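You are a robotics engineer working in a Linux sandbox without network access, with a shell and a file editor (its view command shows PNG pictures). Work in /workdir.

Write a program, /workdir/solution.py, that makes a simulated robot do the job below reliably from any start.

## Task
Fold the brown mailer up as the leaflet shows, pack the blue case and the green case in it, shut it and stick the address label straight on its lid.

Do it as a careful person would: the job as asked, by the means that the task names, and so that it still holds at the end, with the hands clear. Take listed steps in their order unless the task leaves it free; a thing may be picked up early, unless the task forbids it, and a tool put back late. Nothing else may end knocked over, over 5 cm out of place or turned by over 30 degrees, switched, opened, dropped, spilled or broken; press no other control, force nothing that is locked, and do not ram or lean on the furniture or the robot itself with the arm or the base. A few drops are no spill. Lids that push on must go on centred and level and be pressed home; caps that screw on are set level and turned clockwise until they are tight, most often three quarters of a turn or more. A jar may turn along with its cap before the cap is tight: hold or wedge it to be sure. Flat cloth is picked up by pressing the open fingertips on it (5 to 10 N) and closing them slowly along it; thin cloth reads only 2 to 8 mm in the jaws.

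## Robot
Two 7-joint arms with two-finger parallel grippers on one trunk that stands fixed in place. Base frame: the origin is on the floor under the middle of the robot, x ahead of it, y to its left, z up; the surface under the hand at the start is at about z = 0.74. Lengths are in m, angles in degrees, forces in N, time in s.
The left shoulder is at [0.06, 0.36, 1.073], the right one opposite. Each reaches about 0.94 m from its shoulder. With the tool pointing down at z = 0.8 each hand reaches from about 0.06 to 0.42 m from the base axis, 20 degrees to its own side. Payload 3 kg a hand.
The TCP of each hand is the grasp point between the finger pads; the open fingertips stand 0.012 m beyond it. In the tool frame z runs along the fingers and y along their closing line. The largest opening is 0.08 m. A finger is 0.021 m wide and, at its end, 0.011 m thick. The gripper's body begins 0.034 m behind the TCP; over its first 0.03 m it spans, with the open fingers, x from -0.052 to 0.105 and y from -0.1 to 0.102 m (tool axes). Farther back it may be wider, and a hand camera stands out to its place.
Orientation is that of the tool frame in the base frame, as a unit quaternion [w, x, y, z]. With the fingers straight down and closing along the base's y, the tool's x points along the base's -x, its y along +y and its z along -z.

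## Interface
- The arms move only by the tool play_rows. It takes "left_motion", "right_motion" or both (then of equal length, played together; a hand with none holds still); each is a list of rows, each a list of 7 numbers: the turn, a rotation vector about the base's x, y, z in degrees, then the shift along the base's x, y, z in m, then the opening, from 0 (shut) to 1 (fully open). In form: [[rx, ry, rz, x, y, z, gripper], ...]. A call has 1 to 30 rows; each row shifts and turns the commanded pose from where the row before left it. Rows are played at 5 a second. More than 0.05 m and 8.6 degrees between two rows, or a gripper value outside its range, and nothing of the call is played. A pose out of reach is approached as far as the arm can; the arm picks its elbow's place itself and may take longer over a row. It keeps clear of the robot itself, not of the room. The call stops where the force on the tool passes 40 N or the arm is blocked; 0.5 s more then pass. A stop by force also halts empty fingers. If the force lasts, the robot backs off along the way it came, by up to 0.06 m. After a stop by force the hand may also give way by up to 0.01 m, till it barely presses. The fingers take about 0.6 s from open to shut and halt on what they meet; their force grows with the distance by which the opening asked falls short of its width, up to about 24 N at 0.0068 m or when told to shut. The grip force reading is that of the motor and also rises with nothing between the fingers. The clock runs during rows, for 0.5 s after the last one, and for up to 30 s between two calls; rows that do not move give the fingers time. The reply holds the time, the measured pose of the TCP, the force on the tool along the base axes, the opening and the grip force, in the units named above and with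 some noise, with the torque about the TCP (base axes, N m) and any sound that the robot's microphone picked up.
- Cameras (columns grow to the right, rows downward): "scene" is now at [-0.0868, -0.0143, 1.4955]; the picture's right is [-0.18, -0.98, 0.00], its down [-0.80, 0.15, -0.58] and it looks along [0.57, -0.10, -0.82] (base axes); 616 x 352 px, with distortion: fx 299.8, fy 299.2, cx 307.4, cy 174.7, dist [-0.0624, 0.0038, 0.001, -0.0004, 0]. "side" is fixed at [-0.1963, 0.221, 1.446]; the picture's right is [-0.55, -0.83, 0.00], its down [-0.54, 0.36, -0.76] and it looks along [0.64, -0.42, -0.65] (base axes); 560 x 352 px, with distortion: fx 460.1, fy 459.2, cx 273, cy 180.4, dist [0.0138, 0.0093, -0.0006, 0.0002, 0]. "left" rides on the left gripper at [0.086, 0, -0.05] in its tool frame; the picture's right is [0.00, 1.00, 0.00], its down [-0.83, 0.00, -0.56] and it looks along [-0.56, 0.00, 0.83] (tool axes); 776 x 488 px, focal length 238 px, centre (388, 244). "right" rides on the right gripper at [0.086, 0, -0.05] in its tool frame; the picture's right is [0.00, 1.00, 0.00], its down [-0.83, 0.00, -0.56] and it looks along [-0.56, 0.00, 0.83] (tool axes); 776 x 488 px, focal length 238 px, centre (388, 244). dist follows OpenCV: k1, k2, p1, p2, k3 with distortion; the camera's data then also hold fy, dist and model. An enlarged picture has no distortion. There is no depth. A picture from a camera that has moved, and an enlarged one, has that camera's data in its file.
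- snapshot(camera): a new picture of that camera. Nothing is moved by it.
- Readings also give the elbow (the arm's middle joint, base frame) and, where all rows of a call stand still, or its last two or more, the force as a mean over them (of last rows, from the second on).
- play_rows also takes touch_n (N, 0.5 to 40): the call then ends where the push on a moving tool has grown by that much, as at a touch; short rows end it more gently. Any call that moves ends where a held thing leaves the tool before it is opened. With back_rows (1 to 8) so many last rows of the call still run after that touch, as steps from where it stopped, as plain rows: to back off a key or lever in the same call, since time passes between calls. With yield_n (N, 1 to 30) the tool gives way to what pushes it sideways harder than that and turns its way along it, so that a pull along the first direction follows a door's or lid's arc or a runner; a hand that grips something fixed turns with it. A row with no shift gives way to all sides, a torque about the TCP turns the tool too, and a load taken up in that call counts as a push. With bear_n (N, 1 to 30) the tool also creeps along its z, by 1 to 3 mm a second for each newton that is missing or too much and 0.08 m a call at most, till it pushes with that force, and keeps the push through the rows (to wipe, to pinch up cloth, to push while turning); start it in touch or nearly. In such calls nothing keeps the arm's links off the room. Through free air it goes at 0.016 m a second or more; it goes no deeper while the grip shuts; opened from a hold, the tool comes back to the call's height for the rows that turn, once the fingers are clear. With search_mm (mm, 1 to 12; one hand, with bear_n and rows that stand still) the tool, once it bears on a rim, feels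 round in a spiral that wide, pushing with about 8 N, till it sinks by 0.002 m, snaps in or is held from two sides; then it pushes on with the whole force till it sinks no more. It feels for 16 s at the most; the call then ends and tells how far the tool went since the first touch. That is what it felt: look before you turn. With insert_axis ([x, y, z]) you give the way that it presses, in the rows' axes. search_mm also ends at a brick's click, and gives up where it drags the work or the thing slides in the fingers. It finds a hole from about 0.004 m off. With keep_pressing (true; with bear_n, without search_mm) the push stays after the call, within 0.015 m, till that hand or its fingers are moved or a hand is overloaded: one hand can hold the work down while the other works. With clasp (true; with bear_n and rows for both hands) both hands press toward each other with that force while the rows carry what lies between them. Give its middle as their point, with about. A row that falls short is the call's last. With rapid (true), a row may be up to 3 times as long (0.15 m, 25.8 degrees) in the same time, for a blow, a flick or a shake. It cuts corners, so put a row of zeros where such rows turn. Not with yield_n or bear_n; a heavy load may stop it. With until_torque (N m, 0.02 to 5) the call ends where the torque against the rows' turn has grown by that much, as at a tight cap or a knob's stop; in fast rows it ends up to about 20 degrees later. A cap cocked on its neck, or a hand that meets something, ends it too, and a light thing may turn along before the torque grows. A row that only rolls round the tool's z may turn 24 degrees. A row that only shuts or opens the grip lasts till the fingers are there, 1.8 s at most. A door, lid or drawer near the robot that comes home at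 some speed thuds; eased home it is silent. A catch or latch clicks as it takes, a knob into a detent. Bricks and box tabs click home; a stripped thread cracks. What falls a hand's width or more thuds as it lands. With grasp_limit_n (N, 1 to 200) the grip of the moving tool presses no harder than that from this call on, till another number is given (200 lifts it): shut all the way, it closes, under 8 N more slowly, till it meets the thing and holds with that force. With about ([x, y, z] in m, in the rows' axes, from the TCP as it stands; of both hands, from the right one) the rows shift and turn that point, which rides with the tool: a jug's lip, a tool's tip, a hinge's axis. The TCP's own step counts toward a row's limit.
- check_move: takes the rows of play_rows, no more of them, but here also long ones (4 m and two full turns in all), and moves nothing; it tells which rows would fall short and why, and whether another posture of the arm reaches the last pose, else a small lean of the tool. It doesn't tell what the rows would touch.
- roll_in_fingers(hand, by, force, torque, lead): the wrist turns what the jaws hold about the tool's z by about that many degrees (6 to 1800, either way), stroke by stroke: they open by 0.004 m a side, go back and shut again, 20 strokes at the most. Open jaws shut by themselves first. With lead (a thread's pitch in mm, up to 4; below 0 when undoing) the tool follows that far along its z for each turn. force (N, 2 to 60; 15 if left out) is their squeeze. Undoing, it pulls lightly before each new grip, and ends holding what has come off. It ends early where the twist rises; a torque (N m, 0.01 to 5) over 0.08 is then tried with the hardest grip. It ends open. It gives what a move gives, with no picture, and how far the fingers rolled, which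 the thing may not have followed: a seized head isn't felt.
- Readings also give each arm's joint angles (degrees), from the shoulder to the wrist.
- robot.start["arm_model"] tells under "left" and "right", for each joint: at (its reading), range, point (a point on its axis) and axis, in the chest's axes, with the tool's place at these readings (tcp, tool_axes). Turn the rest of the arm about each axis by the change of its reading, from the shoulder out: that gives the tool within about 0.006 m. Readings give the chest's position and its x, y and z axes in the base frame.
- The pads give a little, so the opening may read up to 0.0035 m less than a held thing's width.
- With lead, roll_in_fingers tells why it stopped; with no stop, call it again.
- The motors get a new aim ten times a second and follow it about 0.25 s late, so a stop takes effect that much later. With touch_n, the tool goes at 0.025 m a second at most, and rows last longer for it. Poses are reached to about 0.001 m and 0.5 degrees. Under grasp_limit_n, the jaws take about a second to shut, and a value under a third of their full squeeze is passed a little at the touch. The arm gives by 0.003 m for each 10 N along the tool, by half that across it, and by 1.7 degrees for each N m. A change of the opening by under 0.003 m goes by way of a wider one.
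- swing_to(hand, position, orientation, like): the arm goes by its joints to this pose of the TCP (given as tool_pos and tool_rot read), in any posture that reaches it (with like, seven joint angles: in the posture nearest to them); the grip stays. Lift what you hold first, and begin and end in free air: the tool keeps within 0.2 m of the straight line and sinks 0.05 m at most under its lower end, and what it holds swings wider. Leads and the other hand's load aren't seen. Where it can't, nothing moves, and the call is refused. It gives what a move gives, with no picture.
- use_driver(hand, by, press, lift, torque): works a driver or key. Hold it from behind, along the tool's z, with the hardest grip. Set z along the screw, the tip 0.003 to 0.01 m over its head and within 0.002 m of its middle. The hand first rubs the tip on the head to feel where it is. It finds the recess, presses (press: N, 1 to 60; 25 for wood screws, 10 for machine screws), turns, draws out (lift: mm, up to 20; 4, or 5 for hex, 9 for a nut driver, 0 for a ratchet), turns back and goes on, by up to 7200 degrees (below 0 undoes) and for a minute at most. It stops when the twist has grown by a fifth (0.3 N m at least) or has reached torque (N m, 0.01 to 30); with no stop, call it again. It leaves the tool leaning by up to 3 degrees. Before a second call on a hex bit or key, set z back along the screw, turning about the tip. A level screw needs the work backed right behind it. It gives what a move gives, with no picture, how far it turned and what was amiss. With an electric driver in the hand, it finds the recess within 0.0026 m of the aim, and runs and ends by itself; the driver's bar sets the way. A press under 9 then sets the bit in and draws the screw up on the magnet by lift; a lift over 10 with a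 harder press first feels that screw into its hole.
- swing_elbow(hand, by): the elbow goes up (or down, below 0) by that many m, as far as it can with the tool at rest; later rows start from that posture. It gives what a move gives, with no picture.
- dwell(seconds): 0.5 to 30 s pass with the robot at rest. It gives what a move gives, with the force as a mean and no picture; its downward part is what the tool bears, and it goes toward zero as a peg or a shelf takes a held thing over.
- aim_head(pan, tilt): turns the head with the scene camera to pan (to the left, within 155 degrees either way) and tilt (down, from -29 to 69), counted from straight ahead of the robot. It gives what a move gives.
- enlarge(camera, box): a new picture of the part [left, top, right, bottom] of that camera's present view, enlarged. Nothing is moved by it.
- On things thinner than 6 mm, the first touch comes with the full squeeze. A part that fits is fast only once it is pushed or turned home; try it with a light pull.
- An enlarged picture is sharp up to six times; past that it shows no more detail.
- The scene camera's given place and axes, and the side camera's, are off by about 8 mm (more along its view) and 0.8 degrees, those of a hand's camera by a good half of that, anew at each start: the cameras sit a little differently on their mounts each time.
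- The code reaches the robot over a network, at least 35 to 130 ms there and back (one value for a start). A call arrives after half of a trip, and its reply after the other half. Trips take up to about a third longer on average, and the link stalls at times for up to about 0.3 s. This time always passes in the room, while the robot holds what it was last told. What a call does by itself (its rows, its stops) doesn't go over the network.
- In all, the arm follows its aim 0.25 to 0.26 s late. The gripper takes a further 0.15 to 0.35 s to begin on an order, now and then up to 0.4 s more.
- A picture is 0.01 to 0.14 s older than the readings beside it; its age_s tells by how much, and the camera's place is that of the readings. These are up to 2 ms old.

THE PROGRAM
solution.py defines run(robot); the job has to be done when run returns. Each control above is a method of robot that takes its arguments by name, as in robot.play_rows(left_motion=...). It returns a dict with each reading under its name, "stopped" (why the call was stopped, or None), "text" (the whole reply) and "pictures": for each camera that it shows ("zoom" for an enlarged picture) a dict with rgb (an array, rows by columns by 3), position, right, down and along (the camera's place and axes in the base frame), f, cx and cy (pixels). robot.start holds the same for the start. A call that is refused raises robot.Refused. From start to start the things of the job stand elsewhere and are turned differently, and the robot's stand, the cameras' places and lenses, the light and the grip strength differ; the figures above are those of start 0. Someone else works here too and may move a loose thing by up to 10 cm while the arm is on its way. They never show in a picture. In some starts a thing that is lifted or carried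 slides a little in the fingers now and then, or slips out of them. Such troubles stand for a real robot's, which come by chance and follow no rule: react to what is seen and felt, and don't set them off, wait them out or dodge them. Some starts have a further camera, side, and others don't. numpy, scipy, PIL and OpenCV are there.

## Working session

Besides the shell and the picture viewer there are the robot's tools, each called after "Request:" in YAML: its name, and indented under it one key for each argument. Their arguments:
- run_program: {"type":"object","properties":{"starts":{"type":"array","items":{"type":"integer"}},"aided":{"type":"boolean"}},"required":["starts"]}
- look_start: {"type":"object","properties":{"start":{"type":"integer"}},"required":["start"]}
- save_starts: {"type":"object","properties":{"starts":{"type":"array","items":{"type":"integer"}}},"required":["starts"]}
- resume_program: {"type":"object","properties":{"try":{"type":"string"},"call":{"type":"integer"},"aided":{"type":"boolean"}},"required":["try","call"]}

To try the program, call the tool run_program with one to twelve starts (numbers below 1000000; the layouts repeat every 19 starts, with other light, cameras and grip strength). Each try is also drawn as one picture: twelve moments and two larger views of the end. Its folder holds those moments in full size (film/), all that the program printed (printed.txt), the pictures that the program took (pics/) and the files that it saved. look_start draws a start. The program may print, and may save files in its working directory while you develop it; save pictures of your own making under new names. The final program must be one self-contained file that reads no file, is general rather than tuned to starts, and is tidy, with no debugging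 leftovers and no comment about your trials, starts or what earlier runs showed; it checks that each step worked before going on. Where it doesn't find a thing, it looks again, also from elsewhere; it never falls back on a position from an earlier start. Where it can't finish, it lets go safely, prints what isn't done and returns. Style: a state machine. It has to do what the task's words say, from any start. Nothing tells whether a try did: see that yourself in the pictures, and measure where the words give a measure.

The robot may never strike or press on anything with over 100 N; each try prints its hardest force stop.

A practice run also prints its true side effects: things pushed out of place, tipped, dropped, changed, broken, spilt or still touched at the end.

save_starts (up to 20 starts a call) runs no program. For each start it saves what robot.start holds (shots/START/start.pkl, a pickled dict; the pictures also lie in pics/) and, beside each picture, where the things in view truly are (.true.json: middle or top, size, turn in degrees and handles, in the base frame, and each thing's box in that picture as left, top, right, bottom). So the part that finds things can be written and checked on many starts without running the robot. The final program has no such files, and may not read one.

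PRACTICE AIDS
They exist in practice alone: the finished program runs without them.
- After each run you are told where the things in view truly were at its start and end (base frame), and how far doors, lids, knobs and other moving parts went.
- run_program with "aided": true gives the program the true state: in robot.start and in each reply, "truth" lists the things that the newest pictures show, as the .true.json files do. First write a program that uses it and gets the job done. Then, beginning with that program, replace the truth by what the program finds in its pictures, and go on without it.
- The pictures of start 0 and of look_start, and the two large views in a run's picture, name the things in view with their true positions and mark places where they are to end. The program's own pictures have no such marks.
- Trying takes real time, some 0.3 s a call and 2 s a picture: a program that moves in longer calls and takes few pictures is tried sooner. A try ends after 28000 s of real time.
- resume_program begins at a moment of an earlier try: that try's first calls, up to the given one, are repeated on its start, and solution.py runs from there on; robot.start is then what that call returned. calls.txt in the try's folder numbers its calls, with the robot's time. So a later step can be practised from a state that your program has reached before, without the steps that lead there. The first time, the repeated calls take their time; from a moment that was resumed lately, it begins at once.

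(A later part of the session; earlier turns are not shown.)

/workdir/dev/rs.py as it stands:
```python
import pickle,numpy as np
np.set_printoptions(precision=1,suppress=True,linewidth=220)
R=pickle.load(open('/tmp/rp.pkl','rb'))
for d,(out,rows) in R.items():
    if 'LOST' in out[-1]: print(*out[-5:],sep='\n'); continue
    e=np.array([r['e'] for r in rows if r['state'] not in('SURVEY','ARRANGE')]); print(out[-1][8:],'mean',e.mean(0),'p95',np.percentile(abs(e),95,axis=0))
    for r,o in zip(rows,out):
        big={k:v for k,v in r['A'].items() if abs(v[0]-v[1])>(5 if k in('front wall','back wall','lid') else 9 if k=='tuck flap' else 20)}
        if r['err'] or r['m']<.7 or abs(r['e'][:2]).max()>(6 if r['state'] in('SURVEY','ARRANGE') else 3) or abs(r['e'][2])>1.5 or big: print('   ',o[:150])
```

```bash
cd /workdir/dev; sed -n 23,179p mock.py | cut -c1-250; cat t.py | cut -c1-250
```

```text
FULL={'fw':'front wall','bw':'back wall','lid':'lid','tuck':'tuck flap'}
for n,w in(('r','right'),('l','left')): FULL.update({n+'fe':w+' front ear',n+'be':w+' back ear',n+'ow':w+' outer wall',n+'wt':w+' wall top',n+'iw':w+' inner wall',n+'w':w+' lid wing'})
SETX=[0,14,21,31,40,58,88,113,132,141,147,180,400]; SETY=[0,0,4,10,15.5,27,44.5,59,72,78,83,104,320]
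MX=[0,6,12,21,40,88,147,400]; MY=[0,.042,.065,.095,.135,.185,.23,.26]
def vs(v): return ' '.join('%.6f'%x for x in np.ravel(v))
def build(c,yaw,edge,cases):
    meshes=[]
    def mesh(v): meshes.append('<mesh name="m%d" vertex="%s"/>'%(len(meshes),vs(A(v)/1000))); return 'm%d'%(len(meshes)-1)
    def panel(n):
        par,piv,ax,polys,L=P[n]
        s='<body name="%s" %s>'%(n,'pos="%f %f 0.7415" euler="0 0 %f"'%(c[0],c[1],yaw) if par is None else '')
        s+='<joint type="free" damping="0.00002"/>' if par is None else '<joint name="%s" pos="%s" axis="%s" armature="0.00001" damping="%f" range="-170 178"/>'%(n,vs(A([*piv,0])/1000),vs([*ax,0]),L*1e-5)
        for i,q in enumerate(polys): s+='<geom name="%s.%d" type="mesh" mesh="%s" density="150" friction="0.45" rgba=".8 .6 .38 1"/>'%(n,i,mesh([(x,y,z) for x,y in q for z in(-1.5,1.5)]))
        if n=='base': s+='<site name="rslot" pos=".0765 0 0" size=".001"/><site name="lslot" pos="-.0765 0 0" size=".001"/>'
        if n[1:]=='iw': s+='<site name="%s" pos="%f 0 0" size=".001"/>'%(n,.206 if n[0]=='r' else -.206)
        return s+''.join(panel(k) for k in P if P[k][0]==n)+'</body>'
    def hand(h,y):
        g=lambda n,v,col,mu=MU[0]:'<body gravcomp="1"><geom name="%s.%s" type="mesh" mesh="%s" mass=".001" priority="1" friction="%f .004" condim="4" rgba="%s 1" contype="%d" conaffinity="%d"/></body>'%(h,n,mesh(v),mu,col,2 if h=='left' else 4,5 if h
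        box=lambda x,y,z:[(a,b,c_) for a in x for b in y for c_ in z]
        s='<body name="%s" pos="0.45 %f 1.02" quat="0 0 1 0" gravcomp="1"><joint type="free"/><inertial pos="0 0 0" mass="3" diaginertia=".03 .03 .03"/>'%(h,y)
        s+=g('body',[(a*t,b*w,z) for t,w,z in((14,98,-34),(20,102,-40),(23,102,-60),(27,100,-85),(27,80,-110)) for a in(1,-1) for b in(1,-1)],'.9 .9 .9',.6)
        s+=g('block',box((-52,-20),(-13,13),(-46,-83)),'.6 .6 .9',.6)
        Rc=Rot.from_euler('y',-34,degrees=True).as_matrix()
        s+=g('cam',A(box((-12.5,12.5),(-12.5,12.5),(-12.5,12.5)))@Rc.T+[95,0,-67],'.9 .3 .3',.6)
        s+=g('stick',[(x,b,z+d) for x,z in((30,-97),(85,-72)) for b in(-6,6) for d in(-5,5)],'.5 .3 .3',.6)
        s+=g('link7',[(x,y_,z) for x,y_ in arc(0,0,45,0,330,12) for z in(-110,-260)],'.8 .8 .8',.6)
        for k in(1,-1):
            s+='<body name="%s%d" gravcomp="1"><joint name="%s%d" type="slide" axis="0 %d 0" range="0 .04" damping="60" armature=".5"/><inertial pos="0 0 0" mass=".05" diaginertia="1e-5 1e-5 1e-5"/>'%(h,k,h,k,k)
            s+=g('fin%d'%k,[(a*t,k*y_,z) for t,ys,z in((8.75,(1.2,11),12),(10.5,(1.5,25),-23),(10.5,(1.5,26),-36)) for a in(1,-1) for y_ in ys],'.35 .35 .35')
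            s+=g('pad%d'%k,box((-8.5,8.5),(0,8*k),(-6,11.2)),'.15 .15 .15')+'</body>'
        return s+'</body>'
    body=panel('base')+hand('left',.25)+hand('right',-.3)
    for i,(x,y,z,a) in enumerate(cases): body+='<body name="case%d" pos="%f %f %f" euler="0 0 %f"><freejoint/><geom name="case%d." type="box" size=".049 .026 .008" mass=".05" friction=".45" rgba="%s 1"/></body>'%(i,x,y,z,a,i,('.2 .3 .9','.2 .8 .4')[i
    ex=''.join('<exclude body1="%s1" body2="%s-1"/>'%(h,h) for h in('left','right'))+'<exclude body1="row" body2="riw"/><exclude body1="low" body2="liw"/>'*0
    eq=''.join('<joint joint1="%s1" joint2="%s-1" solref=".004 1" solimp=".999 .9999 .001"/>'%(h,h) for h in('left','right'))
    eq+=''.join('<connect site1="%siw" site2="%sslot" active="false" solref=".01 1"/>'%(n,n) for n in 'rl')
    return mujoco.MjModel.from_xml_string('''<mujoco><option timestep="0.002" integrator="implicitfast" cone="elliptic" impratio="100"/>
<default><geom solref=".005 1" solimp=".98 .995 .001"/></default><asset>%s</asset><worldbody>
<geom name="table." type="box" size=".4 .9 .02" pos="%f 0 .72" priority="1" friction=".3" rgba=".55 .62 .66 1"/>%s</worldbody><contact>%s</contact><equality>%s</equality></mujoco>'''%(''.join(meshes),edge+.4,body,ex,eq))
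class Mock:
    class Refused(Exception): pass
    def __init__(s,c=(.5,0),yaw=-90,edge=.35,cases=(),law='plateau',seed=0,sets=None,gain=1,dahl=1.,now=None):
        s.m=m=build(c,yaw,edge,cases); s.d=d=mujoco.MjData(m); s.rng=np.random.default_rng(seed); s.law=law; s.nc=len(cases)
        s.J=[n for n in P if n!='base']; s.jid=A([m.joint(n).id for n in s.J]); s.qa=m.jnt_qposadr[s.jid]; s.L=A([P[n][4] for n in s.J])/160*gain
        s.peak=np.zeros(len(s.J))+14.; s.rest=np.zeros(len(s.J)); s.latch={'r':False,'l':False}
        for n,v in (sets or {}).items():
            i=s.J.index(n); s.rest[i]=v; s.peak[i]=max(14,np.interp(abs(v),SETY[1:],SETX[1:])); d.qpos[s.qa[i]]=np.radians(v)
        for n,v in (now or {}).items(): d.qpos[s.qa[s.J.index(n)]]=np.radians(v)
        s.dahl=np.sign(s.rest)*dahl; s.th=np.degrees(d.qpos[s.qa])
        s.H={}
        for h in('left','right'):
            b=m.body(h); da=m.jnt_dofadr[b.jntadr[0]]; m.dof_damping[da:da+3]=170; m.dof_damping[da+3:da+6]=2
            f=[m.joint(h+k).id for k in('1','-1')]; d.qpos[m.jnt_qposadr[f]]=.04
            s.H[h]=dict(b=b.id,da=da,qa=m.jnt_qposadr[b.jntadr[0]],fq=m.jnt_qposadr[f],fd=m.jnt_dofadr[f],g=1.,lim=24.,keep=False,F=np.zeros(3),T=np.zeros(3),gf=0,off=np.zeros(3))
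        for h,H in s.H.items(): H['p'],H['R']=s.pose(h); H['ap'],H['aR']=s.pose(h)
        s.frames=[]; s.film=0; s.touch={}; s.sounds=[]; s.hi=np.zeros(len(s.J)); s.view=dict(); s.maxF=0
        s.step(.3); s.start=s.reply(None); s.start['arm_model']=ast.literal_eval(open('/workdir/runs/002_start4/printed.txt').read().split('\n')[1]); s.start['pictures']={}
    def pose(s,h): b=s.H[h]['b']; return s.d.xpos[b].copy(),s.d.xmat[b].reshape(3,3).copy()
    def creases(s):
        th=np.degrees(s.d.qpos[s.qa]); s.hi=np.maximum(s.hi,th)
        s.peak=np.maximum(s.peak,abs(th)); e=s.peak-np.interp(s.peak,SETX,SETY)
        s.rest=np.clip(s.rest,th-e,th+e)
        band=.5+.1*abs(s.rest); s.dahl=np.clip(s.dahl-(th-s.th)/2.5,-1,1); s.th=th
        k=np.interp(s.peak,MX,MY)/(e+2*band)
        s.m.jnt_stiffness[s.jid]=k*s.L*57.3; s.m.qpos_spring[s.qa]=np.radians(s.rest+band*(s.dahl-np.sign(s.rest)))
        for i,n in enumerate('rl'):
            if not s.latch[n] and th[s.J.index(n+'iw')]>50 and np.linalg.norm(s.d.site_xpos[s.m.site(n+'iw').id]-s.d.site_xpos[s.m.site(n+'slot').id])<.003: s.latch[n]=True; s.sounds.append('a click'); s.d.eq_active[2+i]=1
    def step(s,T,fn=None):
        m,d=s.m,s.d; n=max(1,int(round(T/.008))); e=np.zeros(3); q=np.zeros(4); q2=np.zeros(4)
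        for i in range(n):
            if fn: fn((i+1)/n)
            for h,H in s.H.items():
                p,R=s.pose(h); H['ap']+=(H['p']-H['ap'])*.06; mujoco.mju_mat2Quat(q,(H['R']@H['aR'].T).ravel()); mujoco.mju_quat2Vel(e,q,1)
                mujoco.mju_axisAngle2Quat(q2,e/(np.linalg.norm(e)+1e-12),np.linalg.norm(e)*.06); M=np.zeros(9); mujoco.mju_quat2Mat(M,q2); H['aR']=M.reshape(3,3)@H['aR']
                mujoco.mju_mat2Quat(q,(H['aR']@R.T).ravel()); mujoco.mju_quat2Vel(e,q,1)
                F=2600*(H['ap']+H['off']-p); Tq=34*e; d.xfrc_applied[H['b']]=[*F,*Tq]; v=d.qvel[H['da']:H['da']+6]
                H['F']=H['F']*.8+.2*(170*v[:3]-F); H['T']=H['T']*.8+.2*(2*R@v[3:]-Tq)
                w=d.qpos[H['fq']].sum(); H['gf']=np.clip((H['g']*.08-w)*3500,-H['lim'],24); d.qfrc_applied[H['fd']]=H['gf']; m.dof_damping[H['fd']]=300
            s.creases()
            mujoco.mj_step(m,d,4)
            if i%5==0:
                f=np.zeros(6)
                for j in range(d.ncon):
                    a,b=sorted([m.geom(int(g)).name for g in d.contact[j].geom],key=lambda x:not x.startswith(('left','right')))
                    if a.startswith(('left','right')):
                        mujoco.mj_contactForce(m,d,j,f); k=a[0].upper()+a.split('.')[1][:3]+'-'+(b if b.startswith(('left','right')) else b.split('.')[0]); s.touch[k]=max(s.touch.get(k,0),f[0])
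            if s.film and d.time>=s.nextf: s.nextf+=s.film; s.shot()
    def ang(s): return dict(zip(s.J,np.degrees(s.d.qpos[s.qa])))
    def truth(s):
        b=s.m.body('base').id; R=s.d.xmat[b].reshape(3,3)
        T=[dict(name='brown mailer',centre=s.d.xpos[b].tolist(),yaw=np.degrees(np.arctan2(R[1,0],R[0,0])),tilt=np.degrees(np.arccos(min(1,R[2,2]))),exact=True)]
        for i in range(s.nc):
            b=s.m.body('case%d'%i).id; R=s.d.xmat[b].reshape(3,3); T.append(dict(name='case',centre=s.d.xpos[b].tolist(),yaw=np.degrees(np.arctan2(R[1,0],R[0,0]))))
        return T+[dict(name='brown mailer '+FULL[n],now=a) for n,a in s.ang().items()]
    def reply(s,stopped):
        r=dict(clock=round(s.d.time,1),stopped=stopped,text='\n'.join('sound: '+x for x in s.sounds),truth=s.truth(),pictures={}); s.sounds=[]
        r['chest position']=[0,0,1.0723]; r['chest axes']=np.eye(3).tolist()
        for h,H in s.H.items():
            p,R=s.pose(h); q=Rot.from_matrix(R).as_quat()
            r.update({h+'_tool_pos':p-H['off'],h+'_tool_rot':[q[3],*q[:3]],h+'_force':H['F'].copy(),h+'_ft_torque':H['T'].copy(),h+'_gripper_width':s.d.qpos[H['fq']].sum(),h+'_gripper_force':abs(H['gf']),h+'_joint angles':H.get('q',[-30,0,0,120,0,50,
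        return r
    def reset(s,h): H=s.H[h]; H['p'],H['R']=s.pose(h); H['p']=H['p']-H['off']; H['keep']=False
    def play_rows(s,left_motion=None,right_motion=None,touch_n=None,bear_n=None,keep_pressing=False,grasp_limit_n=None,rapid=False,insert_axis=None):
        rows={h:A(v,float) for h,v in(('left',left_motion),('right',right_motion)) if v is not None}; N=len(next(iter(rows.values()))); assert N<=30; stop=None
        for h,v in rows.items():
            assert (np.linalg.norm(v[:,:3],axis=1)<=8.6).all() and (np.linalg.norm(v[:,3:6],axis=1)<=.05).all() and (v[:,6]>=0).all() and (v[:,6]<=1).all()
            if s.H[h]['keep']: s.reset(h)
            if grasp_limit_n: s.H[h]['lim']=min(24,grasp_limit_n)
        F0={h:s.H[h]['F'].copy() for h in rows}
        for i in range(N):
            T=max(.2,max(np.linalg.norm(v[i,3:6]) for v in rows.values())/.025) if touch_n else .2
            for h,v in rows.items():
                if not v[i,:6].any() and abs(v[i,6]-s.H[h]['g'])>.04: T=max(T,.9)
            n=int(round(T/.04))
            for k in range(n):
                for h,v in rows.items():
                    H=s.H[h]; H['p']=H['p']+v[i,3:6]/n; H['R']=Rot.from_rotvec(v[i,:3]/n,degrees=True).as_matrix()@H['R']; H['g']=v[i,6]
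                    if bear_n: z=H['R'][:,2] if insert_axis is None else A(insert_axis); H['p']=H['p']+z*(.016 if -H['F']@z<.4 and not v[i,:6].any() else np.clip((bear_n+H['F']@z)*.001,-.02,.02))*.04
                    if touch_n and np.linalg.norm(H['F']-F0[h])>touch_n: stop='touch'
                for H in s.H.values():
                    s.maxF=max(s.maxF,np.linalg.norm(H['F']))
                    if np.linalg.norm(H['F'])>40: stop='force'
                if stop: break
                s.step(.04)
            if stop: break
        if stop:
            for h in s.H:
                if stop=='force' or not s.H[h]['keep']: s.reset(h)
        s.step(.5); r=s.reply(stop)
        if bear_n:
            for h in rows:
                if keep_pressing: s.H[h]['keep']=True
        return r
    def dwell(s,seconds): s.step(seconds); return s.reply(None)
    def swing_to(s,hand,position,orientation,like=None):
        H=s.H[hand]; H['q']=like; s.d.qpos[H['qa']:H['qa']+7]=[*position,*orientation]; mujoco.mj_forward(s.m,s.d); H['p'],H['R']=s.pose(hand); H['ap'],H['aR']=s.pose(hand); H['keep']=False; s.step(.1); return s.reply(None)
    def snapshot(s,camera): return dict(truth=s.truth(),pictures={},text='',stopped=None)
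    enlarge=lambda s,camera,box:s.snapshot(camera)
    def log(s,t=''):
        a=s.ang(); T=s.truth()[0]
        print('%-10s t=%.0f'%(t,s.d.time),' '.join('%s=%.0f%s'%(n,a[n],'(%.0f)'%h if h>a[n]+6 else '') for n,h in zip(s.J,s.hi) if abs(a[n])>1.5 or h>8),'| at %.1f %.1f z%.1f yaw%.1f tilt%.0f'%(*(A(T['centre'])*1000-[500,0,741.5]),T['yaw']+90,T['tilt
        s.touch={}; s.hi=np.degrees(s.d.qpos[s.qa])
    def roll(s,dt,**view): s.film=dt; s.nextf=s.d.time; s.view=view
    def shot(s,**kw):
        v=dict(az=-25,el=25,at=(.52,0,.81),size=.42,W=300,Hh=230); v.update(s.view); v.update(kw); W,Hh=v['W'],v['Hh']
        az,el=np.radians([v['az'],v['el']]); f=A([np.cos(el)*np.cos(az),-np.cos(el)*np.sin(az),-np.sin(el)]); r=np.cross(f,[0,0,1]); r/=np.linalg.norm(r); dn=np.cross(f,r); D=1.5
        u,w=np.meshgrid((np.arange(W)-W/2)/W*v['size']/D,(np.arange(Hh)-Hh/2)/W*v['size']/D); V=(f+u[...,None]*r+w[...,None]*dn).reshape(-1,3); V/=np.linalg.norm(V,axis=1)[:,None]
        g=np.zeros(len(V),np.int32); dist=np.zeros(len(V)); nr=np.zeros(len(V)*3)
        mujoco.mj_multiRay(s.m,s.d,A(v['at'])-D*f,V.ravel(),None,1,-1,g,dist,nr,len(V),5)
        sh=.45+.55*abs(nr.reshape(-1,3)@A([-.5,.3,.81])); im=(s.m.geom_rgba[g,2::-1]*sh[:,None]*255*(g>=0)[:,None]).reshape(Hh,W,3); bid=s.m.geom_bodyid[g].reshape(Hh,W)
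        im[1:][bid[1:]!=bid[:-1]]*=.4; im[:,1:][bid[:,1:]!=bid[:,:-1]]*=.4; im=im.astype('u1').copy(); cv2.putText(im,'%.1f'%s.d.time,(2,12),0,.45,(0,255,255),1); s.frames.append(im)
    def save(s,cols=5,path='/tmp/m.png'):
        F=s.frames+[s.frames[0]*0]*(-len(s.frames)%cols); cv2.imwrite(path,np.vstack([np.hstack(F[i:i+cols]) for i in range(0,len(F),cols)]))
if __name__=='__main__':
    import time
    t=time.time(); r=Mock(sets=dict(fw=80,bw=80,rfe=90,rbe=90,riw=20)); r.step(1); print(time.time()-t); r.log(); t=time.time(); r.shot(size=.8); r.shot(az=60); print(time.time()-t); r.save(2)
"""harness: exec library + mock"""
import sys,io,contextlib,re; sys.path.insert(0,'/workdir/dev')
from mock import Mock,FULL
for f in('core.py','kin.py','shape.py','fold.py'): exec(compile(open('/workdir/dev/'+f).read(),f,'exec'))
np.set_printoptions(precision=1,suppress=True,linewidth=200)
class MockEyes:
    def __init__(s,r,err): s.r=r; s.err=err; s.check_mailer()
    def check_mailer(s):
        t=s.r.truth()[0]; S=Site(vec(*t['centre'][:2],.74),t['yaw']); s.site=Site(S.point((*s.err[:2],0)),S.yaw+s.err[2]); s.angles={FULL[k]:v for k,v in s.r.ang().items()}
    def slopes(s): return s.angles['back wall'],s.angles['back wall']+s.angles['lid']
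    def case(s,i): t=s.r.truth()[1+i]; return Site(vec(*t['centre'][:2],.74),t['yaw'])
def simple_swing(self,hand,pose,*later): self.swing_to(hand,pose,np.zeros(7))
Hands.swing=simple_swing; REC=[]
_play=Hands.play; VERB=[0]
def play(self,paths,*a,**k):
    f=sys._getframe(1)
    while f.f_code.co_name in('move','move_both','bear','play','carry'): f=f.f_back
    for h,p in paths.items(): REC.extend((h,f.f_code.co_name,x,None) for x in p)
    out=_play(self,paths,*a,**k)
    if VERB[0] and f.f_code.co_name not in('travel','fly_over','hold','land','let_go'): self.robot.log('%s:%d w%.1f'%(f.f_code.co_name[:9],f.f_lineno,self.width(next(iter(paths)))))
    return out
Hands.play=play
def setup(err=(0,0,0),**kw):
    r=Mock(c=(.5,0),yaw=-90,edge=.2,**kw); H=Hands(r); E=MockEyes(r,err); G.r=r; G.E=E; return r,Worker(H,E,'left'),Worker(H,E,'right')
class G: pass
def par(f,jobs):
    import multiprocessing as mp
    global _w
    def _w(j):
        o=io.StringIO()
        with contextlib.redirect_stdout(o):
            try: f(*j)
            except Trouble as e: print('TROUBLE',e); G.r.log('x')
        return '%s\n%s'%(j,o.getvalue())
    with mp.Pool(2) as p:
        for s in p.imap(_w,jobs): print(s,end='',flush=True)
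def boxed(err=(0,0,0),packed=False,cases=(),now={},**sets):
    S=dict(fw=76,bw=76,lid=12,tuck=-8,rfe=88,lfe=88,rbe=88,lbe=88,row=47,low=47,rwt=47,lwt=47,riw=58,liw=58); S.update(sets)
    r,L,R=setup(err,sets=S,now={**dict(fw=89,bw=89,row=89.5,low=89.5,rwt=90,lwt=90,riw=90.5,liw=90.5),**now},cases=[(.504,0,.7512,-90),(.504,0,.7674,-90)] if packed else cases)
    log=r.log
    def short(t):
        o=io.StringIO()
        with contextlib.redirect_stdout(o): log(t)
        print(re.sub(r' ([lr]([fb]e|ow|wt|iw))=\S+|latch','',o.getvalue()),end='')
    r.log=short; return r,L,R
```

```bash
cd /workdir/dev; ls; wc -l core.py kin.py shape.py sight.py eyes.py fold.py job.py dbg.py consts.py; tail -5 /tmp/rp.log; python rs.py 2>&1 | tail -60
```

```text
c1.py
clear.py
consts.py
core.py
data.py
dbg.py
e32.py
e40.py
e41.py
e42.py
eyes.py
fold.py
g.py
job.py
kin.py
lay.py
lib.py
m.py
mk.sh
mo.py
mock.py
mont.py
off.py
old
ortho.py
p
pipe.py
pr.sh
pv.py
rp.py
rs.py
sec.sh
shape.py
sight.py
smoke.py
stub.py
sum.sh
t.py
t1.py
t2.py
v1.py
v2.py
v3.py
v4.py
v5.py
v6.py
  242 core.py
  117 kin.py
   41 shape.py
  280 sight.py
  225 eyes.py
  535 fold.py
  303 job.py
  117 dbg.py
    2 consts.py
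 1862 total
064_start11 cams [ -1.5  -1.1 -10.4  -0.1   0.3   0.3  -4.4  -4.2  18.9   0.5   0.6  -0.3  -4.9  10.1   7.6  -0.8   0.2  -0.5]  0.8s/look mean [-0.3  0.2  0. ] p95 [1.3 1.  0.4]
     50 RIGHT_WALL roll_side    m0.85 e[-2.  -0.4  0.1] rwt=49(20) riw=61(96) rlw=6(35) lbe=-10(-18) row=45(50) 
     51 RIGHT_WALL g            m0.88 e[-0.7 -0.  -0.6] rwt=16(22) riw=88(95) rbe=94(88) rlw=8(72) lbe=-10(-27) 
     52 RIGHT_WALL roll_side    m0.90 e[-1.2  0.7  0.5] rwt=15(22) bw=92(87) riw=89(96) rbe=94(88) rlw=8(70) lbe=-11(-23) 
     53 RIGHT_WALL roll_side    m0.90 e[-0.7  0.1 -0. ] bw=93(87) riw=87(97) rbe=94(88) rlw=7(69) lbe=-11(-20) 
064_start13 cams [ 1.4  4.4  0.5  0.1 -0.7  0.3  0.6 -0.3  0.9  0.1  0.2 -0.1 -7.9  5.8  9.5  0.   0.1 -0.4]  0.5s/look mean [-0.1  0.4  0.1] p95 [0.9 1.3 0.6]
     54 SQUARE     exp          m0.63 e[ 0.6 -0.3  0.7] rwt=95(90) rbe=96(90) fw=85(91) 
     94 TUCK       exp          m0.93 e[-0.4 -0.   0.8] lid=-6(-12) tuck=46(53) lbe=94(89) 
```

```bash
cd /workdir/dev; cat job.py
```

```text
# ---------------------------------------------------------------- the job

class Bench:
    """Where there is room for each stage of the work, reckoned from the mat's front right corner (m).

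    The leaflet stands behind the mat, a wall and the feeder to its right, and tall fixtures beside its front left corner.
    """

    def __init__(self, front, right, label):
        edge = self.edge = front - 0.02
        near = max(0.36, np.clip(0.5, edge + 0.06, edge + 0.08))
        easy = max(near, 0.47)
        feeder = label.point((0, 50, 0))[1] + 0.06 * (abs(cos(label.yaw)) + abs(sin(label.yaw)))

        def place(x, from_right, yaw=-90):
            return Site(vec(x, right + from_right, TABLE), yaw)

        self.wall = right - 0.015
        self.turning = place(max(near, edge + 0.105), np.interp(near, [0.36, 0.43], [0.53, 0.48]))
        self.walls = place(near, max(feeder - right + 0.23, np.interp(near, [0.36, 0.43, 0.5, 0.55], [0.55, 0.48, 0.48, 0.43])),
                           np.interp(near, [0.5, 0.55], [-90, -98]))
        self.ends = {"right": place(easy, np.clip(feeder - right + 0.335, 0.48, 0.555)), "left": place(easy, 0.47)}
        self.slots = [place(easy + behind, 0.755, 90) for behind in (0.155, 0.235)]
        self.fixtures = np.array([place(front + behind, 0.875).origin for behind in np.linspace(0.07, 0.14, 4)])

    def room(self, pose):
        """The gap between an upright hand and the tall fixtures, in mm."""
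        outline = [(0, y, 0) for y in np.linspace(-0.09, 0.09, 7)] + [(x, 0, 0) for x in (-0.03, 0.03, 0.06, 0.09)]
        return np.linalg.norm((pose.p + outline @ pose.R.T)[:, None, :2] - self.fixtures[:, :2], axis=2).min() / MM - 33


class State(Enum):
    SURVEY = "finding the things"
    CLEAR = "clearing the cases off the work place"
    ARRANGE = "turning the blank toward the robot"
    FRONT_FLAP = "raising the front wall"
    TUCK_FLAP = "raising the tuck flap"
    BACK_WALL = "standing the back wall up"
    FRONT_WALL = "standing the front wall up"
    RIGHT_EARS = "folding the right ears in"
    RIGHT_FLAP = "raising the right side"
    RIGHT_WALL = "rolling the right side in"
    LEFT_EARS = "folding the left ears in"
    LEFT_FLAP = "raising the left side"
    LEFT_WALL = "rolling the left side in"
    PACK = "packing the cases"
    LEFT_WING = "folding the lid's left wing"
    RIGHT_WING = "folding the lid's right wing"
    SQUARE = "setting the front wall upright"
    TUCK = "creasing the tuck"
    SHUT = "shutting the lid"
    LABEL = "sticking the label on"
    PRESS = "pressing the label down"
    DONE = "done"


class Job:
    """Each state does one step and checks it. It returns the state to go to, or None for the next one."""

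    ATTEMPTS = 6

    def __init__(self, robot):
        self.robot, self.hands = robot, Hands(robot)
        self.eyes = Eyes(robot, self.hands)
        left, right = self.left, self.right = [Worker(self.hands, self.eyes, hand) for hand in HANDS]
        self.bench = None
        self.packed = []
        self.attempt = 0
        self.steps = {
            State.SURVEY: self.survey, State.CLEAR: self.clear, State.ARRANGE: self.arrange,
            State.FRONT_FLAP: self.raise_front, State.TUCK_FLAP: self.raise_tuck,
            State.BACK_WALL: self.stand_back_wall, State.FRONT_WALL: self.stand_front_wall,
            State.RIGHT_EARS: partial(self.fold_ears, right), State.RIGHT_FLAP: partial(self.raise_side, right),
            State.RIGHT_WALL: partial(self.roll_side, right),
            State.LEFT_EARS: partial(self.fold_ears, left), State.LEFT_FLAP: partial(self.raise_side, left),
            State.LEFT_WALL: partial(self.roll_side, left),
            State.PACK: self.pack, State.LEFT_WING: partial(self.fold_wing, left), State.RIGHT_WING: partial(self.fold_wing, right),
            State.SQUARE: self.square, State.TUCK: self.crease_tuck, State.SHUT: self.shut, State.LABEL: self.stick_label, State.PRESS: self.press_label}

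    def run(self, state=State.SURVEY):
        order, entered = list(State), []
        while state is not State.DONE and entered.count(state) < self.ATTEMPTS:
            entered.append(state)
            self.attempt = entered.count(state)
            try:
                state = self.steps[state]() or order[order.index(state) + 1]
            except (Trouble, self.robot.Refused) as trouble:
                print(f"Trouble {state.value}: {trouble}")
                self.recover()
        self.withdraw()
        left_over = [step.value for step in order[order.index(state):-1]]
        print("Not done: " + "; ".join(left_over) if left_over else "The mailer is folded, packed, shut and labelled.")

    def recover(self):
        for worker in (self.left, self.right):
            if not worker.holding:
                worker.draw_off()

    def withdraw(self):
        for worker in (self.left, self.right):
            try:
                worker.rest()
            except (Trouble, self.robot.Refused):
                worker.draw_off()

    def expect(self, name, least):
        self.eyes.check_mailer()
        if self.eyes.angles[name] < least:
            raise Trouble(f"the {name} stands at only {self.eyes.angles[name]:.0f} degrees")

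    def steady(self, worker, left="flap"):
        """Has the other hand hold the mailer for this one: the left hand by that part, the right hand by its wall."""
        holder, part = (self.left, left) if worker is self.right else (self.right, "wall")
        worker.let_go()
        if holder.holding == "base":
            worker.rest()
        holder.hold(part)

    # ---- making room

    def survey(self):
        self.left.rest()
        self.right.rest()
        self.bench = Bench(*self.eyes.survey())
        self.hands.arms["right"].wall = self.bench.wall

    def take_case(self, colour, offsets, goal):
        """Takes the case in a grip that leaves the hand room and lets it go on to the goal. Returns the grip's offset."""
        case, arm = self.eyes.find_case(colour), self.hands.arms["left"]

        def way(heading, offset):
            pose, later = (site.grip((offset, 0, z), DOWN, OUTWARD, 0) for site, z in ((Site(case.origin, heading), 6), (goal, 60)))
            return [self.left.overhead(pose), pose, later, self.left.overhead(later)]

        def find():
            seen = self.eyes.find_case(colour)
            return Site(seen.origin, heading + wrap(seen.yaw - heading, 180))

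        grips = [(heading, offset) for heading in (case.yaw, case.yaw + 180) for offset in offsets]
        for heading, offset in sorted(grips, key=lambda grip: abs(grip[1]) / 20 - min(self.bench.room(way(*grip)[1]), 20) - 2 * sin(grip[0])):
            if arm.postures(way(heading, offset)):
                self.left.take_case(find, offset, way(heading, offset)[2])
                return offset
        raise Trouble(f"the {colour} case is out of reach")

    def clear(self):
        def distance(colour, slot):
            return np.linalg.norm(self.eyes.cases[colour].origin - slot.origin)

        def waiting():
            return [colour for colour in CASES if min(distance(colour, slot) for slot in self.bench.slots) > 12 * MM]

        def room(move):
            colour, slot = move
            other = self.eyes.cases[CASES[colour == CASES[0]]]
            return min(np.linalg.norm(other.point((x, 0, 0)) - slot.point((y, 0, 0))) for x in (-23, 23) for y in (-23, 0, 23))

        for _ in CASES:
            if waiting():
                colour, slot = max(((colour, slot) for colour in waiting() for slot in self.bench.slots), key=room)
                self.left.park_case(slot, self.take_case(colour, (0, -36, 36), slot))
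                self.eyes.find_case(colour)
        if waiting():
            raise Trouble("a case is not where it was put")

    def arrange(self):
        self.left.rest()
        self.eyes.check_mailer()
        for _ in range(10):
            by = wrap(self.bench.walls.yaw - self.eyes.site.yaw)
            shift = (self.bench.turning if abs(by) > 35 else self.bench.walls).point(MIDDLE) - self.eyes.site.point(MIDDLE)
            if np.linalg.norm(shift) < 12 * MM and abs(by) < 4:
                return
            if np.linalg.norm(shift) > 60 * MM:
                self.left.rest()
                drag(self.hands, self.eyes, {self.right: -unit(shift) * 30 * MM}, shift / DRAGGED, 0)
            else:
                by = np.clip(by / DRAGGED, -80, 80)
                apart = turn(UP, -by / 2) @ vec(0, 0.105, 0)
                drag(self.hands, self.eyes, {self.right: -apart, self.left: apart}, shift / DRAGGED, by)
        raise Trouble("the blank does not come to its place")

    def make_room(self, worker):
        """Draws the mailer by its left flap to where this hand has room at its end."""
        goal = self.bench.ends[worker.hand]
        for _ in range(3):
            shift = goal.origin - self.eyes.site.origin
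            if abs(shift[0]) < 20 * MM and -20 * MM < shift[1] * worker.side < 8 * MM and abs(wrap(goal.yaw - self.eyes.site.yaw)) < 7:
                return
            self.left.let_go()
            self.right.rest()
            self.left.draw(goal)

    # ---- folding

    def lifter(self):
        """The hand that has room to raise the front wall and the tuck; the other one pins the base down."""
        lifter, holder = (self.left, self.right) if self.bench.walls.origin[0] < 0.4 else (self.right, self.left)
        if not holder.holding:
            lifter.rest()
        holder.hold("base")
        return lifter

    def by_attempt(self, *choices):
        return choices[(self.attempt - 1) % len(choices)]

    def raise_front(self):
        """Where the flap's edge lies on the table, the pad barely reaches down to it and has to press harder."""
        overhangs = self.eyes.site.point(FRONT_WALL.at(WALL, 0))[0] < self.bench.edge
        self.lifter().raise_flap(FRONT_WALL, *self.by_attempt((7 if overhangs else 10, True), (13, True), (5, True), (12, False), (8, True), (16, True)))
        self.expect("front wall", 22)

    def raise_tuck(self):
        self.lifter().raise_flap(TUCK_EDGE, *self.by_attempt((5, True), (6.5, True), (7, False)))
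        self.expect("tuck flap", 16)

    def stand_back_wall(self):
        self.steady(self.right)
        if self.eyes.angles["back wall"] < 50:
            if self.eyes.angles["tuck flap"] < 16:
                return State.TUCK_FLAP
            self.right.draw_back_wall()
            self.expect("back wall", 50)
        self.right.crease_wall(1)
        self.expect("back wall", 72)

    def stand_front_wall(self):
        self.make_room(self.right)
        self.steady(self.right)
        self.right.crease_wall(-1)
        self.expect("front wall", 72)

    def fold_ears(self, worker):
        self.make_room(worker)
        for end, name in ((-1, "front ear"), (1, "back ear")):
            if self.eyes.angles[f"{worker.hand} {name}"] < 70:
                self.steady(worker)
                worker.fold_ear(end)
                self.expect(f"{worker.hand} {name}", 70)

    def raise_side(self, worker):
        self.steady(worker)
        worker.raise_flap(SIDE_FLAP, 4, pad=True)
        self.eyes.check_mailer()
        if sum(self.eyes.angles[f"{worker.hand} {part}"] for part in ("outer wall", "wall top", "inner wall")) < 18:
            raise Trouble("the side flap did not stay up")

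    def roll_side(self, worker):
        """The first side catches both walls by their ears, so these have to be nearly upright then."""
        self.steady(worker)
        if worker is self.right and self.attempt == 1 and self.eyes.angles["back wall"] < 79:
            worker.nudge_back_wall()
        if not worker.roll_side():
            self.eyes.check_mailer()
            raise Trouble("the tab did not click home")

    # ---- packing, shutting, labelling

    def pack(self):
        for colour in CASES:
            if colour not in self.packed:
                self.steady(self.left)
                self.take_case(colour, (30,), self.left.site)
                self.left.pack_case(*((12, 3) if self.packed else (22, 0)))
                self.eyes.check_packed(colour)
                self.packed.append(colour)

    def fold_wing(self, worker):
        self.steady(worker, "wall's front")
        worker.fold_wing()
        self.expect(f"{worker.hand} lid wing", 88)

    def square(self):
        """Only an upright front wall holds the tuck."""
        if self.eyes.angles["front wall"] < 82:
            self.steady(self.right, "corner")
            self.right.square_front_wall()
            self.expect("front wall", 80 if self.attempt < 3 else 0)

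    def crease_tuck(self):
        self.steady(self.right, "corner")
        self.right.crease_tuck()
        self.expect("tuck flap", 35)

    def shut(self):
        self.steady(self.right, "corner")
        back = self.right.tip_lid()
        self.left.let_go()
        self.right.tuck_in(back)
        self.expect("lid", 80)

    def stick_label(self):
        self.left.rest()
        self.right.lay_label(self.right.take_label(self.eyes.find_label))

    def press_label(self):
        self.right.press_label(self.eyes.find_stuck_label())


def run(robot):
    Job(robot).run()
```

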